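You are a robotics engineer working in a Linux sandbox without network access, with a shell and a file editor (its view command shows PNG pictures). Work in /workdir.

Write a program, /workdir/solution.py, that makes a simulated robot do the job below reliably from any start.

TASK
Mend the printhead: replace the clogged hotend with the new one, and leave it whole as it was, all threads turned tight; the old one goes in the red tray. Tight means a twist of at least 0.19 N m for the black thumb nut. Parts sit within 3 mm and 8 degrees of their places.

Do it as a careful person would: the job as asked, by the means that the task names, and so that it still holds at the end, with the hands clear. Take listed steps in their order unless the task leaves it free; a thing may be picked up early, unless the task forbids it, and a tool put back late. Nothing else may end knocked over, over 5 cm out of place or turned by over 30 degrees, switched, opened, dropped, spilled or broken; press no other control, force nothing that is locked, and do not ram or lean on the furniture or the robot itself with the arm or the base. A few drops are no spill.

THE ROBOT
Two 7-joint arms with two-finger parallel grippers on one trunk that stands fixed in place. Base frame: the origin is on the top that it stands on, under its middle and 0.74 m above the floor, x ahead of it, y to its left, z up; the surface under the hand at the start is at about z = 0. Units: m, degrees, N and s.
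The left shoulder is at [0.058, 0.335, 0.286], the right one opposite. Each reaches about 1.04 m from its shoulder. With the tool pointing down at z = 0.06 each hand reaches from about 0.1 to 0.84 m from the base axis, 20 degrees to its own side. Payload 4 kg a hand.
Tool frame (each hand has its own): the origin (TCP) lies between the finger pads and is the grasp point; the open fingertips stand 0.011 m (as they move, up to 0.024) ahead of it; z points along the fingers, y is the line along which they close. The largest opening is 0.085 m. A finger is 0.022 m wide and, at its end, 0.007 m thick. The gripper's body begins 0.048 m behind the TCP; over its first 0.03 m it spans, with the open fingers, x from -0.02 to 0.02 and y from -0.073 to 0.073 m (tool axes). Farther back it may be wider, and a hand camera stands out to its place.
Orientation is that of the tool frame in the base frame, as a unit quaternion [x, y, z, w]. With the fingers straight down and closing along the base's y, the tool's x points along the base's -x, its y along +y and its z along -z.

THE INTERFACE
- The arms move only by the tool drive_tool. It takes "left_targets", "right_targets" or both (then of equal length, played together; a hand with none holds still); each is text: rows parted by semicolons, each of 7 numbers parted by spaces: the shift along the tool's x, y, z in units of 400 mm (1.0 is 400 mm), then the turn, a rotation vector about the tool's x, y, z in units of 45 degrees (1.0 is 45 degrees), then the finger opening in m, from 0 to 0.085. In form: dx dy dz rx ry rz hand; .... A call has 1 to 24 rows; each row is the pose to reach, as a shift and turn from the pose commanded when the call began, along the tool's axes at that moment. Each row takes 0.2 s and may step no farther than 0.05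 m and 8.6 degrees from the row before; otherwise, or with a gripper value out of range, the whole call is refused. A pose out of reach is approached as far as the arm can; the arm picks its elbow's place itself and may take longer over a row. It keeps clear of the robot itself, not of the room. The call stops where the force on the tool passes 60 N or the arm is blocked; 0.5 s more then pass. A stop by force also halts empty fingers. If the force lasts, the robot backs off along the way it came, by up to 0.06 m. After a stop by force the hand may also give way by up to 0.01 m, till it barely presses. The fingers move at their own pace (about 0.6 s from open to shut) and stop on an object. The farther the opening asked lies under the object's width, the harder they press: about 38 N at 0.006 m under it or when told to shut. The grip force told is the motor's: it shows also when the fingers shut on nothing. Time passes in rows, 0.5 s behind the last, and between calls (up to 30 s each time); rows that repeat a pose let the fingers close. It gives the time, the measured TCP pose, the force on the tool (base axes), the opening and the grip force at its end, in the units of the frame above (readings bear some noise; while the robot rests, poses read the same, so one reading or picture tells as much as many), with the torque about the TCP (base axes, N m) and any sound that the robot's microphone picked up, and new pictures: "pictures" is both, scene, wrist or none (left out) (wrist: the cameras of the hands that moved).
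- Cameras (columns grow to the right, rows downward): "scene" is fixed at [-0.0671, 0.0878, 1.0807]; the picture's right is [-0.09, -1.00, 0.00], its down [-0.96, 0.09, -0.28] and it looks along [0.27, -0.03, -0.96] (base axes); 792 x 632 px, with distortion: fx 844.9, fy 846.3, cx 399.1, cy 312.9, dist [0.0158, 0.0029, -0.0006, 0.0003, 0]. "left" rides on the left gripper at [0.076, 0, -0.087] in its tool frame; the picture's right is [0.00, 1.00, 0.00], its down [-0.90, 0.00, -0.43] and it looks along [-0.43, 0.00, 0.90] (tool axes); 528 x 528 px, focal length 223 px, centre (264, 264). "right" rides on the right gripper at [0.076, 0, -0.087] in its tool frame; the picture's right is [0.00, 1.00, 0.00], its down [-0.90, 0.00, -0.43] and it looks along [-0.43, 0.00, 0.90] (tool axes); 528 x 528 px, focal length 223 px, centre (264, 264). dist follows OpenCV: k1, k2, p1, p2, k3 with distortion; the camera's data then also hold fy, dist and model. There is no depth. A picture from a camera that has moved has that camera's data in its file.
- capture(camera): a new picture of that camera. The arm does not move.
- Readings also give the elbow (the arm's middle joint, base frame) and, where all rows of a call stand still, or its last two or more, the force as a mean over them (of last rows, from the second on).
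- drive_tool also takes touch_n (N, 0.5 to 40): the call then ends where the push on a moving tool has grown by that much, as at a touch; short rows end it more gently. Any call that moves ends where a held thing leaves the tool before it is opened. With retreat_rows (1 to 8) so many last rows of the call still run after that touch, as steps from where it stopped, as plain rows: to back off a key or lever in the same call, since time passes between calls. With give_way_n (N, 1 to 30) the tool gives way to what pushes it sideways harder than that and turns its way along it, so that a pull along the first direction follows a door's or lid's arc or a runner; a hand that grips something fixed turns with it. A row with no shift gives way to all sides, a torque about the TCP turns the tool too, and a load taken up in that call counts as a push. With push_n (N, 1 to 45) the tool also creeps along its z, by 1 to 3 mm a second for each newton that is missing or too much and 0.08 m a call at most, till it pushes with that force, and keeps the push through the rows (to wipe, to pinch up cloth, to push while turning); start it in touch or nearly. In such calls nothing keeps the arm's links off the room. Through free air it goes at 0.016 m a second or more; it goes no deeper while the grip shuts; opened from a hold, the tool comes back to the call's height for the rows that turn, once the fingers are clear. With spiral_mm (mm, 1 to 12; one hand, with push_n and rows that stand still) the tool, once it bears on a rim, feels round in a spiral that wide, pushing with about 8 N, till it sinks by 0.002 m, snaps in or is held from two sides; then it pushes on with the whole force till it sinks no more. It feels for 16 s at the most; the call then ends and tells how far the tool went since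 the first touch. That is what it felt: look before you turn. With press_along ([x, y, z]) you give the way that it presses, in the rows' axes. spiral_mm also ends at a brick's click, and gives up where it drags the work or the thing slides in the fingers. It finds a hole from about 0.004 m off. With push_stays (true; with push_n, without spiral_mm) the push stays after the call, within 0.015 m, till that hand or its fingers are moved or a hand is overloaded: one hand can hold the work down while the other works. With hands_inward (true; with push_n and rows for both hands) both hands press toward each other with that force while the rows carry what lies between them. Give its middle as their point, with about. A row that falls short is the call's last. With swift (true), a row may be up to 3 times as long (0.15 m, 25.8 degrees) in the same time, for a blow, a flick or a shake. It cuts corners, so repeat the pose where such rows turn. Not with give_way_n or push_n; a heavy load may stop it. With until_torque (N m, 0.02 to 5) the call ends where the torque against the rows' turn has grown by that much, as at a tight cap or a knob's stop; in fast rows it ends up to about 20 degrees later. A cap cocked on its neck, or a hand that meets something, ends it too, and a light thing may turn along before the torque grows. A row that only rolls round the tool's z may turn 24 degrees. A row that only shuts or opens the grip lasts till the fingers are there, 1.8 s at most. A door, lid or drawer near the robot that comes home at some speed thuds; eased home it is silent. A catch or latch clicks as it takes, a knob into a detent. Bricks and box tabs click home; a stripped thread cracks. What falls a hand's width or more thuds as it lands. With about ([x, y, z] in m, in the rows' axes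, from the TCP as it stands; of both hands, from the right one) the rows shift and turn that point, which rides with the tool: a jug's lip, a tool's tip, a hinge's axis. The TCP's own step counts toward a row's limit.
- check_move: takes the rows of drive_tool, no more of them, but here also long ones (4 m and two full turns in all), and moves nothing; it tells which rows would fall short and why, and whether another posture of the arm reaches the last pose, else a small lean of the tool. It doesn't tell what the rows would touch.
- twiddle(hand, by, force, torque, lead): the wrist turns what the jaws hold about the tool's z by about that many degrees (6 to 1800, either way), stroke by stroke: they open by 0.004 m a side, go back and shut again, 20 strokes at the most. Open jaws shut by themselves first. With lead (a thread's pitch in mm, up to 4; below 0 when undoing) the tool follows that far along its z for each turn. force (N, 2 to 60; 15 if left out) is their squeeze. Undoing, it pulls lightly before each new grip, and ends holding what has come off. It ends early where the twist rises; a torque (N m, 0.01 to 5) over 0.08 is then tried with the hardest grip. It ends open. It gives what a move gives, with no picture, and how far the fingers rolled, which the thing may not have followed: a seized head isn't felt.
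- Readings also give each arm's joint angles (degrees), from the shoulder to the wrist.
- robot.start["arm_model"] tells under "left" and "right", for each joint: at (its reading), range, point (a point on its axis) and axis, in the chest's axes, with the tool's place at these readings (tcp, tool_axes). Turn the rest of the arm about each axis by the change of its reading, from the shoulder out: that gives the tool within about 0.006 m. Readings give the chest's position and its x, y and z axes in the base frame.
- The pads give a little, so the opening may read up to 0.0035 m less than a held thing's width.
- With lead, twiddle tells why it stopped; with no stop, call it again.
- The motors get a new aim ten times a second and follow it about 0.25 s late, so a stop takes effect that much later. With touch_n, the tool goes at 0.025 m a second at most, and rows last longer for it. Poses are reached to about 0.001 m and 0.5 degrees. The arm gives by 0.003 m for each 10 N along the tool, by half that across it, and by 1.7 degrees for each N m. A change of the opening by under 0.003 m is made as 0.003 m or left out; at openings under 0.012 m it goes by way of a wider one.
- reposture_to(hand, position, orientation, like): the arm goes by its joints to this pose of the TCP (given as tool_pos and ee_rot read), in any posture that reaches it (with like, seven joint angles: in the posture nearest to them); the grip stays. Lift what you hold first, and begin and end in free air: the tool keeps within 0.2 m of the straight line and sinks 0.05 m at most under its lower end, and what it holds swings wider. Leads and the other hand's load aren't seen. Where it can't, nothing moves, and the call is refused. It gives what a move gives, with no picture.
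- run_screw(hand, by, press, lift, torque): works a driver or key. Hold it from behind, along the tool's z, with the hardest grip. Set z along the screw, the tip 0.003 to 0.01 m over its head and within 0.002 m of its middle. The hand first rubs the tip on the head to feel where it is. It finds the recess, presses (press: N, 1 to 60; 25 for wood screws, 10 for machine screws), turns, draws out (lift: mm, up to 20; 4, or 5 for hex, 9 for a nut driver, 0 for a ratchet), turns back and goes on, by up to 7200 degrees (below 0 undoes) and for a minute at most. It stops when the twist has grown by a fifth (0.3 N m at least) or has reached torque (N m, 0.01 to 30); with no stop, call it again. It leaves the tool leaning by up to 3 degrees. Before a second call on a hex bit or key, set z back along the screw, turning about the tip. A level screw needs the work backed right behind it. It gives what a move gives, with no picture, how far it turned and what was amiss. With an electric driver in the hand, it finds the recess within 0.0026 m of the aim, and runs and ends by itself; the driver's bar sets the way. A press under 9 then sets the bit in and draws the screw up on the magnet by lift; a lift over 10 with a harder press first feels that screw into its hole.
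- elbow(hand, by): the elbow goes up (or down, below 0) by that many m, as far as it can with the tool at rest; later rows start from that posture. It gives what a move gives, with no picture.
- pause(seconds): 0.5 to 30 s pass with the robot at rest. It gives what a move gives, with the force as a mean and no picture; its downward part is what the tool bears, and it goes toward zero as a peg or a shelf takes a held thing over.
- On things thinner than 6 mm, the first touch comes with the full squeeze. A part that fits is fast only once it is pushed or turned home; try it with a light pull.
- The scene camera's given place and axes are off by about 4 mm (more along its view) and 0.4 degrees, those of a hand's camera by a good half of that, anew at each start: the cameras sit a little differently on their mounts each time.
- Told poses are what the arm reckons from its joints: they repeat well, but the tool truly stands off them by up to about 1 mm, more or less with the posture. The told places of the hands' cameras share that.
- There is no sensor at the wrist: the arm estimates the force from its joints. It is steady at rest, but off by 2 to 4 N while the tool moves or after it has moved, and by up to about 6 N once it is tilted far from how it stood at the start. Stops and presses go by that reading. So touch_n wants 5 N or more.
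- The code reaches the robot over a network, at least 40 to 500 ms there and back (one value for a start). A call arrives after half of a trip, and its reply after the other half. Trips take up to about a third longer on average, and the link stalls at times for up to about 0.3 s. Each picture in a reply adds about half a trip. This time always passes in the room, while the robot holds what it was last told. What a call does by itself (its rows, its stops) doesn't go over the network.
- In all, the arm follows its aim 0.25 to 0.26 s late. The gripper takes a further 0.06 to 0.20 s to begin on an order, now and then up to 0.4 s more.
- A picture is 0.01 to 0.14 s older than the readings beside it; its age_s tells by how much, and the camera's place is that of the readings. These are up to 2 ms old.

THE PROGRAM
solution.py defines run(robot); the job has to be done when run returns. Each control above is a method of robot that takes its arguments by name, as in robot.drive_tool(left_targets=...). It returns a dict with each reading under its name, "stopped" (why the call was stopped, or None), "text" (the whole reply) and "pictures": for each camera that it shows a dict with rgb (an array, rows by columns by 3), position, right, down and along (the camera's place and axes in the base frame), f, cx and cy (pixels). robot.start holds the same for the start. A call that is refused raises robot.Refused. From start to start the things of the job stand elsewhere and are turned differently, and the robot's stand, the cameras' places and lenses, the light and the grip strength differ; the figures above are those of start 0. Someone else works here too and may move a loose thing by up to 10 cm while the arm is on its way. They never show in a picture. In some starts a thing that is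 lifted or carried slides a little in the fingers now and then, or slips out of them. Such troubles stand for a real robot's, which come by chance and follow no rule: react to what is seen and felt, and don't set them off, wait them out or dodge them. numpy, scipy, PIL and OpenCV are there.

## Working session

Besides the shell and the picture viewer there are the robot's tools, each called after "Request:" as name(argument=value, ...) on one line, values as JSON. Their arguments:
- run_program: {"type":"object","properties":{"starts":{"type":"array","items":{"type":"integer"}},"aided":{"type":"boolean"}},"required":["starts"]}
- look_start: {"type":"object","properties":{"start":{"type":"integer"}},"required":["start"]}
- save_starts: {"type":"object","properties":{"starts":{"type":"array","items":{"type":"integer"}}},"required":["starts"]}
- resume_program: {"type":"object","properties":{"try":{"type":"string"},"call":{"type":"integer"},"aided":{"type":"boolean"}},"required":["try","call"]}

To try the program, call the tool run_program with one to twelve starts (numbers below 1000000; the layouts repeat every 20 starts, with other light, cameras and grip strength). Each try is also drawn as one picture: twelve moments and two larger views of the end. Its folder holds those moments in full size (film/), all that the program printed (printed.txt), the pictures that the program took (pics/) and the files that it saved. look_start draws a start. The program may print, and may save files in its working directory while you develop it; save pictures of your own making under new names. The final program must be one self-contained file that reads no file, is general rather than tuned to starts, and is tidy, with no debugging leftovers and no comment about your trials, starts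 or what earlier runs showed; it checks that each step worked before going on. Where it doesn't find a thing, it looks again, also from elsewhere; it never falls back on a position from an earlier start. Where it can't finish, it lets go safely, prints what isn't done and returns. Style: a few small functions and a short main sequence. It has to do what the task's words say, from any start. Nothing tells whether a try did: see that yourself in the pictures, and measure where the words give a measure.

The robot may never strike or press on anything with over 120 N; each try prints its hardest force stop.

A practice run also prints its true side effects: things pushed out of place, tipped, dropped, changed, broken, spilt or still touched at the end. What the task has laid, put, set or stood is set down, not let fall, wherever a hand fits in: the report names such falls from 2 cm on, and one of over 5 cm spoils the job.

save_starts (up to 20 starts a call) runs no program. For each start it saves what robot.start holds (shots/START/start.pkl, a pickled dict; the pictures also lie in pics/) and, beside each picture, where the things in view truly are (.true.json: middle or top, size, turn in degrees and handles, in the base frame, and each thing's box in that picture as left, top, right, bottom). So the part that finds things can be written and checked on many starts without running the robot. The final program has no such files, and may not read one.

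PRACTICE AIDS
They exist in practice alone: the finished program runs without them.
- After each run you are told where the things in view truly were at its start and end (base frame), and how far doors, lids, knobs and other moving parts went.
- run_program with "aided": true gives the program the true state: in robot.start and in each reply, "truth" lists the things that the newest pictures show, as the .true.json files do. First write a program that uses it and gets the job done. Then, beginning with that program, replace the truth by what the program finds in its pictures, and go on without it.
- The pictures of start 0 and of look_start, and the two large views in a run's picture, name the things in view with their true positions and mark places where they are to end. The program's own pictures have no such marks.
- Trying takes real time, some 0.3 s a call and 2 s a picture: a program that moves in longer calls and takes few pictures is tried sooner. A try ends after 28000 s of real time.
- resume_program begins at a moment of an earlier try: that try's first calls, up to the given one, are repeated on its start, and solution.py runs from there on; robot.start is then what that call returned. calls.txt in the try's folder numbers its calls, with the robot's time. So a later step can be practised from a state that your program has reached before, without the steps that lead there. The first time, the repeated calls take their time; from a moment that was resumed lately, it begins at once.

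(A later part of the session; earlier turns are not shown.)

```bash
cd /workdir && cat src/a_see.py
```

```text
"""Mend the printhead: swap the clogged hotend for the new one and close the head up again.

Each part is modelled as a few convex solids. The models serve to find the parts in the
pictures, to measure how they sit in the fingers, and to keep the hand clear of them.
Poses are 4 x 4 matrices in m, angles are in degrees, and the models are drawn in mm.
"""
import re
from contextlib import suppress
from dataclasses import dataclass
from functools import cached_property, lru_cache
from itertools import product

import cv2
import numpy as np
from numpy.linalg import inv, norm
from scipy import ndimage
from scipy.spatial import ConvexHull
from scipy.spatial.transform import Rotation

MM = 0.001
CELL = 5 * MM
GRID = np.moveaxis(np.mgrid[-40:180, -170:170, 0:1][..., 0], 0, -1) * CELL  # covers the table top
LEVEL = np.array([1, 1, 0, 0, 0, 1])  # the freedoms of a thing that stands flat
GOOD_MATCH = 0.5  # the share of its contour by which a part is recognised
PITCH = 1.0  # of the nuts' thread, in mm
PLAY, SQUEEZE = 10, 9  # how many mm the fingers open over a part's width, and aim under it


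# ---------------------------------------------------------------- poses

def frame(at=(0, 0, 0), turn=(0, 0, 0)):
    """The pose (or poses) with this origin and rotation vector."""
    at, turn = np.broadcast_arrays(at, turn)
    pose = np.zeros(at.shape[:-1] + (4, 4))
    pose[..., :3, :3] = Rotation.from_rotvec(np.radians(turn)).as_matrix()
    pose[..., :3, 3], pose[..., 3, 3] = at, 1
    return pose


def moved(pose, points):
    return np.asarray(points) @ pose[..., :3, :3].swapaxes(-1, -2) + pose[..., None, :3, 3]


def rotvec(pose):
    return Rotation.from_matrix(pose[:3, :3]).as_rotvec(degrees=True)


def spin(yaw):
    return frame(turn=np.multiply.outer(yaw, (0, 0, 1)))


def raised(pose, height):
    return frame((0, 0, height)) @ pose


def tilt(pose):
    return np.degrees(np.arccos(np.clip(pose[2, 2], -1, 1)))


def split(pose):
    """A pose's turn as a yaw followed by a lean about a level axis."""
    axis = np.array([-pose[1, 2], pose[0, 2], 0])
    lean = axis / max(norm(axis), 1e-12) * tilt(pose)
    return rotvec(frame(turn=-lean) @ pose)[2], lean


def levelled(pose):
    return frame(pose[:3, 3]) @ spin(split(pose)[0])


def wrap(angle):
    return (angle + 180) % 360 - 180


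DOWN = frame(turn=(0, 180, 0))


def tool(at, yaw, lean=(0, 0, 0)):
    """A tool pose with the fingers down."""
    return frame(at, lean) @ spin(yaw) @ DOWN


# ---------------------------------------------------------------- models

# Log brightness, blue against red, and green against both, all relative to the table top:
# the mean of each, then its spread.
COLOURS = {
    "table": ((0.0, 0.0, 0.0), (0.6, 0.08, 0.06)),
    "hand": ((-1.1, -0.23, -0.02), (0.6, 0.12, 0.08)),
    "blue": ((-0.35, 0.72, 0.0), (0.7, 0.27, 0.2)),
    "orange": ((-0.45, -1.15, -0.07), (0.7, 0.33, 0.15)),
    "red": ((-0.55, -1.25, -0.45), (0.7, 0.35, 0.15)),
    "brass": ((-0.4, -0.9, 0.1), (0.7, 0.35, 0.2)),
    "brown": ((-0.75, -0.38, -0.03), (0.4, 0.12, 0.08)),
    "white": ((0.2, -0.33, -0.01), (0.45, 0.09, 0.07)),
    "grey": ((-0.3, -0.24, -0.02), (0.5, 0.09, 0.07)),
    "metal": ((-0.05, -0.22, -0.02), (0.7, 0.09, 0.07)),
    "dark": ((-0.85, -0.25, -0.02), (0.55, 0.11, 0.08)),
    "black": ((-1.2, -0.25, -0.02), (0.55, 0.12, 0.08)),
}
NAMES = list(COLOURS)
TABLE, HAND = 0, 1
VIVID = 2.5 * np.eye(3) - 0.5  # stresses a change of hue over one of brightness


def both(half):
    return -half, half


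def box(x, y, z):
    return np.array(list(product(x, y, z)), float)


def disc(diameter, z, x=0):
    rim = 0.504 * diameter * np.exp(2j * np.pi * np.arange(20) / 20)
    return np.array([(x + p.real, p.imag, height) for height in z for p in rim])


def shaft(diameter, y):
    return disc(diameter, y)[:, [0, 2, 1]]


class Shape:
    """Convex solids, each given as its colour and its corners. The first has the main colour.
    A loose part tumbles about the given axis when it falls; a plain one needs a better match."""

    def __init__(self, *solids, tumbles=(0, 0, 0), spacing=2.5, least_match=GOOD_MATCH):
        hulls = [ConvexHull(corners * MM) for _, corners in solids]
        planes = [np.unique(hull.equations.round(7), axis=0) for hull in hulls]
        self.solids, self.tumbles, self.least_match = solids, tumbles, least_match
        self.colours = np.array([NAMES.index(colour) for colour, _ in solids])
        self.planes, self.first = np.vstack(planes), np.cumsum([0, *map(len, planes[:-1])])
        self.solid_of = np.repeat(range(len(planes)), list(map(len, planes)))
        self.edges = np.array([(*sample, colour) for hull, colour in zip(hulls, self.colours)
                               for sample in self.sample_edges(hull, spacing * MM)])
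        self.points = np.vstack([self.edges[:, :3], *(hull.points for hull in hulls)])
        self.radius = norm(self.points, axis=1).max()

    @staticmethod
    def sample_edges(hull, spacing):
        """Points along the edges, each with the edge's direction and its two faces' normals."""
        for (face, corner), other in np.ndenumerate(hull.neighbors):
            one, two = hull.equations[[face, other], :3]
            if face < other and one @ two < 0.9999:
                a, b = hull.points[np.delete(hull.simplices[face], corner)]
                count = round(norm(b - a) / spacing + 0.3)
                for k in range(count):
                    yield *(a + (b - a) * (k + 0.5) / count), *(b - a) / norm(b - a), *one, *two

    def cast(self, eye, rays):
        """The face that each ray meets first and its depth, which is infinite for a miss."""
        face, depth = np.zeros(len(rays), int), np.full(len(rays), np.inf)
        near = norm(np.cross(rays, eye), axis=1) < self.radius * norm(rays, axis=1)
        slope = rays[near] @ self.planes[:, :3].T + 1e-12
        meets = -(self.planes[:, :3] @ eye + self.planes[:, 3]) / slope
        enters = np.maximum.reduceat(np.where(slope < 0, meets, 0), self.first, axis=1)
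        leaves = np.minimum.reduceat(np.where(slope > 0, meets, np.inf), self.first, axis=1)
        enters[(enters >= leaves) | (enters < 15 * MM)] = np.inf
        hits = np.where(meets == enters[:, self.solid_of], meets, np.inf)
        face[near], depth[near] = hits.argmin(1), hits.min(1)
        return face, depth

    def distance(self, points):
        outside = points @ self.planes[:, :3].T + self.planes[:, 3]
        return np.maximum.reduceat(outside, self.first, axis=1).min(1)

    @cached_property
    def aspects(self):
        """How the shape looks from many sides: samples on it and on a rim around it."""
        rng = np.random.default_rng(0)
        grid = np.mgrid[-1.3:1.3:48j, -1.3:1.3:48j, 0:1].reshape(3, -1).T * self.radius
        aspects = []
        for axes in Rotation.random(300, rng).as_matrix():
            eye, rays = axes[2], grid @ axes - axes[2]
            face, depth = self.cast(eye, rays)
            colour = self.colours[self.solid_of[face]]
            gap, nearest = ndimage.distance_transform_edt(
                np.isinf(depth).reshape(48, 48), return_indices=True)
            on, rim = np.flatnonzero(gap == 0), np.flatnonzero((gap > 0) & (gap <= 3))
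            chosen = np.r_[np.resize(rng.permutation(on), 140), rng.choice(rim, 60)]
            source = (48 * nearest[0] + nearest[1]).ravel()[chosen]
            aspects.append((axes[2], eye + rays[chosen] * depth[source, None],
                            colour[source] + len(NAMES) * (source != chosen),
                            np.repeat([len(on) / 140, len(rim) / 60], [140, 60])))
        sides, points, labels, areas = map(np.array, zip(*aspects))
        telling = labels % len(NAMES) == self.colours[0]
        areas[telling] *= max(1, (~telling).sum() / telling.sum())
        return sides, points, labels, areas / areas[:, :140].sum(1).mean()


def hotend_shape(block_colour):
    return Shape((block_colour, box(both(7.9), (-26, -14), both(10))),
                 ("metal", shaft(21.7, (-11.5, 13.5))), ("metal", shaft(15.8, (13.5, 22))),
                 ("metal", shaft(12, (22, 28))), ("metal", shaft(15.8, (28, 32))),
                 ("brass", np.vstack([shaft(7, (-26, -28.5)), (0, -32, 0)])), tumbles=(0, 1, 0))


def fingertip(opening):
    """How far the fingertips stand ahead of the TCP, both in mm."""
    return np.sqrt(57.15 ** 2 - (opening / 2 - 5.2) ** 2) - 33.15


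@lru_cache
def hand_shape(opening):
    half, tip = opening / 2, fingertip(opening)
    pad = box(both(11), (half, half + 7.5), (tip - 38, tip))
    finger = np.vstack([box(both(11), (half + 7, half + 13), [tip - 12]),
                        box(both(14), (half, half + 16), (tip - 42, tip - 50))])
    link = np.vstack([box(both(13), (half, half + 32), [tip - 41]),
                      box(both(20), (5, 73), (-76, -95))])
    return Shape(*[("hand", solid * (1, side, 1))
                   for solid in (pad, finger, link) for side in (-1, 1)],
                 ("hand", box(both(18), both(20), (-72, -48))), ("hand", disc(86, (-140, -72))),
                 ("hand", box((-62, -38), both(16), (-115, -65))),
                 ("hand", box((78, 98), both(16), (-118, -84))),
                 ("hand", box((-45, 85), both(48), (-175, -140))),
                 ("hand", box(both(45), both(45), (-370, -175))), spacing=5)


STUDS = (-52, 52)
JIG = Shape(("white", box(both(65.6), both(43.6), (7, 24.9))),
            ("grey", box(both(90.2), both(65.1), (0, 7.3))),
            ("grey", box(both(51), (-59, -51), (7.3, 7.4))),  # the lettering along its front
            *[("dark", box((66 * s, 77.8 * s), both(19.6), (8, 21.7))) for s in (-1, 1)],
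            *[("white", box((9 * s, 12 * s), (-27, -16), (24, 36))) for s in (-1, 1)],
            *[("white", box((7 * s, 16 * s), (22, 26.5), (24, 40))) for s in (-1, 1)],
            *[("white", disc(5, (24, 68), x)) for x in STUDS], spacing=4)
COVER = Shape(("orange", box(both(44.3), both(19.7), (5.5, 8.8))),
              *[("orange", disc(17.3, (-20, 16.6), x)) for x in STUDS],
              ("dark", box(both(20), both(20), (8.8, 19.7))), ("metal", disc(15.6, (19.7, 19.8))),
              *[("black", disc(7.5, (z - 0.1, z + 0.1), x)) for x in STUDS for z in (-20, 16.6)],
              tumbles=(1, 0, 0))
NUT = Shape(("dark", disc(24.4, (-3, 7))), ("dark", disc(14, (-7, -3))),
            *[("black", disc(6, (z - 0.1, z + 0.1))) for z in (-7, 7)],
            tumbles=(1, 0, 0), spacing=1.3, least_match=0.7)
OLD_HOTEND, NEW_HOTEND = hotend_shape("brown"), hotend_shape("blue")
TRAY = Shape(("red", box(both(58), both(58), (0, 4))),
             *[("red", box((57 * s, 60 * s), both(57), (0, 28))) for s in (-1, 1)],
             *[("red", box(both(57), (57 * s, 60 * s), (0, 28))) for s in (-1, 1)], spacing=4)
LEAFLET = Shape(("white", np.vstack([box(both(210), (-96, -92), [0]),
                                     box(both(210), (43, 47), [265])])),
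                ("white", np.vstack([box(both(170), (-92, 96), [0]), box(both(170), [20], [210])])),
                spacing=10)

# Where the parts sit on the jig, in mm.
HOTEND_SEAT, COVER_SEAT, NUT_SEATS = (0, -1.1, 37), (0, 0, 46), [(x, 0, 69) for x in STUDS]
HEAD = Shape(*[(colour, corners + seat)
               for shape, seat in [(COVER, COVER_SEAT), (OLD_HOTEND, HOTEND_SEAT), (JIG, 0),
                                   *product([NUT], NUT_SEATS)]
               for colour, corners in shape.solids], spacing=3)


# ---------------------------------------------------------------- seeing

class View:
    """A picture with its camera, and the hand that shows in it."""

    def __init__(self, picture, mount=np.eye(4), hand=None):
        self.hand = [hand] if hand else []
        self.focal = np.array([picture["f"], picture.get("fy", picture["f"])])
        self.middle = np.array([picture["cx"], picture["cy"]]) - 0.5
        axes = np.array([picture["right"], picture["down"], picture["along"]]).T
        self.pose = frame(picture["position"], rotvec(axes)) @ mount
        self.image = cv2.GaussianBlur(np.float32(picture["rgb"]), (0, 0), 0.7)

    @cached_property
    def likeness(self):
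        """For each colour, a map of how much the pixels look like it, from 0 to 1."""
        mix = np.float32([[1 / 3, -1, -0.5], [1 / 3, 0, 1], [1 / 3, 1, -0.5]])
        tone = np.log(cv2.GaussianBlur(self.image, (0, 0), 0.7) + 8) @ mix
        coarse = cv2.resize(tone, (64, 64), interpolation=cv2.INTER_AREA).reshape(-1, 3)
        tone -= np.median(coarse[coarse[:, 1] > np.percentile(coarse[:, 1], 95) - 0.1], axis=0)
        return np.float32([np.exp(-0.5 * (((tone - mean) / spread) ** 2).sum(2))
                           for mean, spread in np.float32(list(COLOURS.values()))])

    @cached_property
    def bare(self):
        """Where the picture shows bare table."""
        return ndimage.binary_erosion(cv2.blur(self.likeness[TABLE], (3, 3)) > 0.3, iterations=3)

    def pixels(self, points):
        """Where points given in the camera's own frame fall in the picture."""
        return points[..., :2] / np.maximum(points[..., 2:], MM) * self.focal + self.middle

    def cells(self, pixels):
        """Row and column of the pixels; those out of view land on the picture's border."""
        cells = np.clip(pixels + 0.5, 0, np.array(self.image.shape[1::-1]) - 1).astype(int)
        return cells[..., 1], cells[..., 0]

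    def sample(self, image, places):
        """What a map laid over the picture holds at these places of the room."""
        return image[self.cells(self.pixels(moved(inv(self.pose), places)))]

    def cast(self, shape, pose, pixels):
        camera = inv(pose) @ self.pose
        rays = np.c_[(pixels - self.middle) / self.focal, np.ones(len(pixels))]
        return shape.cast(camera[:3, 3], rays @ camera[:3, :3].T)

    def trace(self, things, pixels):
        """The colour and depth that the hand and these (shape, pose) pairs give the pixels."""
        colour, depth = np.full(len(pixels), TABLE), np.full(len(pixels), np.inf)
        for shape, pose in things + self.hand:
            face, far = self.cast(shape, pose, pixels)
            colour = np.where(far < depth, shape.colours[shape.solid_of[face]], colour)
            depth = np.minimum(far, depth)
        return colour, depth

    def surprise(self, others):
        """Maps of how much better each colour explains the pixels than the known things do,
        followed by the same as penalties for a shape's rim, and the known things' depth."""
        rows, columns = self.image.shape[:2]
        pixels = np.mgrid[0:rows:2, 0:columns:2][::-1].reshape(2, -1).T + 0.5
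        colour, depth = [image.reshape(rows // 2, -1).repeat(2, 0).repeat(2, 1)
                         for image in self.trace(others, pixels)]
        expected = np.take_along_axis(self.likeness, colour[None], 0)
        gain = self.likeness - expected - 0.1
        penalty = 0.7 * np.maximum(gain, 0) + np.maximum(0.5 - expected, 0)
        return np.vstack([gain, -penalty]) * ndimage.binary_erosion(colour != HAND), depth

    def outline(self, shape, pose, others):
        """The shape's visible contour: points, pixels, normals and the colours on both sides."""
        local = inv(self.pose) @ pose
        sight = inv(local)[:3, 3] - shape.edges[:, :3]
        facing = [(sight * shape.edges[:, k:k + 3]).sum(1) for k in (6, 9)]
        edges = shape.edges[facing[0] * facing[1] < 0]
        points = moved(local, edges[:, :3])
        pixels = self.pixels(points)
        along = self.pixels(moved(local, edges[:, :3] + MM * edges[:, 3:6])) - pixels
        normals = along[:, ::-1] * (1, -1) / norm(along, axis=1, keepdims=True)
        colours, depths = map(np.array, zip(*[
            self.trace([(shape, pose), *others], pixels + side * normals) for side in (-1, 1)]))
        shown = ((colours == edges[:, 12]).sum(0) == 1) & (colours != HAND).all(0)
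        shown &= depths.min(0) > points[:, 2] - 15 * MM
        shown &= (abs(pixels - self.middle) < self.middle - 8).all(1)
        return edges[shown, :3], pixels[shown], normals[shown], colours[:, shown]

    def edge_offsets(self, pixels, normals, colours, reach):
        """How far along each normal the likeliest edge lies, and how sure that is, from 0 to 1."""
        steps = np.arange(-reach - 2, reach + 2.01, 0.25)
        lines = pixels[:, None] + steps[:, None] * normals[:, None]
        beside = normals[:, None, ::-1] * (1, -1)
        profile = np.mean([cv2.remap(self.image, np.float32(lines + k * beside), None,
                                     cv2.INTER_CUBIC) for k in (-1, 0, 1)], axis=0)
        change = norm((profile[:, 12:-4] - profile[:, 4:-12]) @ VIVID, axis=2)
        before, after = self.likeness[(colours[..., None], *self.cells(lines))] + 0.03
        share = 2 * after / (before + after)
        agrees = (share[:, 16:] - share[:, :-16]).clip(-0.1, 0.9) + 0.1
        steps = steps[8:-8]
        peak = (change == ndimage.maximum_filter1d(change, 3)) & (abs(steps) < reach)
        sure = peak * np.sqrt(agrees) * np.minimum(3 * change / (profile[:, 8:-8].mean(2) + 15), 1)
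        best = (sure * np.exp(-(steps / reach) ** 2)).argmax(1)
        return steps[best], sure[np.arange(len(best)), best]


def colour_score(shape, poses, view, gain, depth):
    """How much of what is unexplained in a view the shape would explain at each pose."""
    sides, points, labels, areas = shape.aspects
    local = inv(view.pose) @ poses
    side = (inv(local)[:, :3, 3] @ sides.T).argmax(1)
    points = moved(local, points[side])
    rows, columns = view.cells(view.pixels(points))
    in_front = points[..., 2] < depth[rows, columns] + 3 * MM
    return (gain[labels[side], rows, columns] * in_front * areas[side]).sum(1)


def guess_poses(shape, maps, region, rng, count=20000):
    """Poses that put the shape's main colour on unexplained patches of about the right size."""
    _, points, labels, _ = shape.aspects
    patch = points[labels == shape.colours[0]]
    heights = np.arange(10, 80, 10) * MM if any(shape.tumbles) else [patch[:, 2].mean()]
    places = np.array([GRID + (0, 0, height) for height in heights])
    seen = sum(view.sample(gain[shape.colours[0]], places).clip(0) for view, gain, _ in maps)
    fine, broad = [ndimage.gaussian_filter(seen, k * norm(patch.std(0)) / CELL, axes=(1, 2))
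                   for k in (0.6, 1.5)]
    odds = (np.float64(fine - broad).clip(0) ** 4 + 1e-12) * region
    chosen = rng.choice(places.reshape(-1, 3), count, p=odds.ravel() / odds.sum())
    turns = rng.uniform(-180, 180, (2, count))
    return frame(chosen) @ spin(turns[0]) @ frame(turn=np.outer(turns[1], shape.tumbles)) \
        @ frame(-patch.mean(0))


def hunt(shape, views, others, region):
    """The pose within a region of the table whose colours suit the views best, and its score."""
    rng = np.random.default_rng(0)
    maps = [(view, *view.surprise(others)) for view in views]
    step = np.repeat([0.12 * shape.radius, 15], 3) * (1 if any(shape.tumbles) else LEVEL)

    def score(poses):
        return np.mean([colour_score(shape, poses, *each) for each in maps], axis=0)

    poses = guess_poses(shape, maps, region, rng)
    scores = np.concatenate([score(some) for some in np.array_split(poses, 20)])
    for keep, size in zip(np.geomspace(250, 4, 16).astype(int), np.geomspace(1, 0.15, 16)):
        jolts = rng.normal(size=(1500 // keep * keep, 6)) * step * size
        jolts[:keep] = 0
        trials = np.resize(poses[np.argsort(-scores)[:keep]], (len(jolts), 4, 4))
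        trials = trials @ frame(*np.hsplit(jolts, 2))
        results = score(trials)
        best = results.reshape(-1, keep).argmax(0) * keep + np.arange(keep)
        poses, scores = trials[best], results[best]
    return poses[scores.argmax()], scores.max()


def fit(shape, pose, views, others, slack, camera_slack=(0,) * 6):
    """Lay the shape's contour on the pictures' edges. The slack (mm and degrees) tells how far
    the pose, and the camera on its mount, may be off. Also gives the share of contour matched."""
    scale = np.r_[slack, camera_slack] * np.tile(np.repeat([MM, 1], 3), 2)
    cameras, change = [view.pose for view in views], np.zeros(12)
    for reach in (10, 8, 6, 5, 4, 3, 3, 2, 2, 2):
        shift, turn, *on_mount = np.hsplit((change + 0.001 * np.eye(13, 12, -1)) * scale, 4)
        poses = frame(pose[:3, 3] + shift, turn) @ frame(-pose[:3, 3]) @ pose
        mounts = frame(*on_mount)
        slopes, misses, matched = [np.eye(12)], [-change], [[False] * 5]
        for view, camera in zip(views, cameras):
            view.pose = camera @ mounts[0]
            points, pixels, normals, colours = view.outline(shape, poses[0], others)
            if len(points):
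                offsets, sure = view.edge_offsets(pixels, normals, colours, reach)
                weights = sure / np.hypot(1, 3 * offsets / reach)
                shifts = view.pixels(moved(inv(camera @ mounts[1:]) @ poses[1:], points)) - pixels
                slopes.append(((shifts * normals).sum(2) / 0.001 * weights).T)
                misses.append(offsets * weights)
                matched.append((sure > 0.2) * np.exp(-0.5 * offsets ** 2))
        change += np.linalg.lstsq(np.vstack(slopes), np.concatenate(misses), rcond=None)[0]
    return poses[0], np.concatenate(matched).mean()


def misfits(shape, poses, view, others):
    """For each pose, how much of the picture around it is unexplained by evenly shaded faces."""
    corners = np.int32(view.pixels(moved(inv(view.pose) @ poses, shape.points)).reshape(-1, 2))
    window = cv2.fillConvexPoly(np.zeros(view.image.shape[:2]), cv2.convexHull(corners), 1)
    pixels = np.argwhere(ndimage.binary_dilation(window, iterations=2))[:, ::-1]
    colour, depth = view.trace(others, pixels)
    pixels, colour, depth = [each[colour != HAND] for each in (pixels, colour, depth)]
    tones = np.log(view.image[view.cells(pixels)] + 8) @ VIVID
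    for pose in poses:
        face, far = view.cast(shape, pose, pixels)
        patches = np.where(far < depth, len(NAMES) + face, colour)
        sums = np.array([np.bincount(patches, tone) for tone in tones.T])
        yield (tones ** 2).sum() - (sums ** 2 / np.bincount(patches).clip(1)).sum()


def likeliest(shape, fits, views, others, favour=1):
    """Of several (pose, match) pairs, the one whose contour and faces suit the pictures best."""
    poses, matches = map(np.array, zip(*fits))
    total = np.sum([list(misfits(shape, poses, view, others)) for view in views], axis=0)
    return fits[np.argmax(matches * favour / (total + 1e-9))]


def measure(shape, pose, views, others):
    """Fit a loose part whichever way up it lies; in doubt it is taken to lie flat."""
    def fits(start, angles, lean):
        return [fit(shape, start @ frame(turn=np.multiply(shape.tumbles, angle)), views, others,
                    (4, 4, 4, lean, lean, 15)) for angle in angles]

    best = likeliest(shape, fits(pose, range(0, 360, 45), 15), views, others)
    upright = best[0] @ frame(turn=np.multiply(shape.tumbles, 180 * (tilt(best[0]) > 90)))
    return likeliest(shape, [best, *fits(levelled(upright), (0, 180), 0)], views, others,
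                     (0.92, 1, 1))
```

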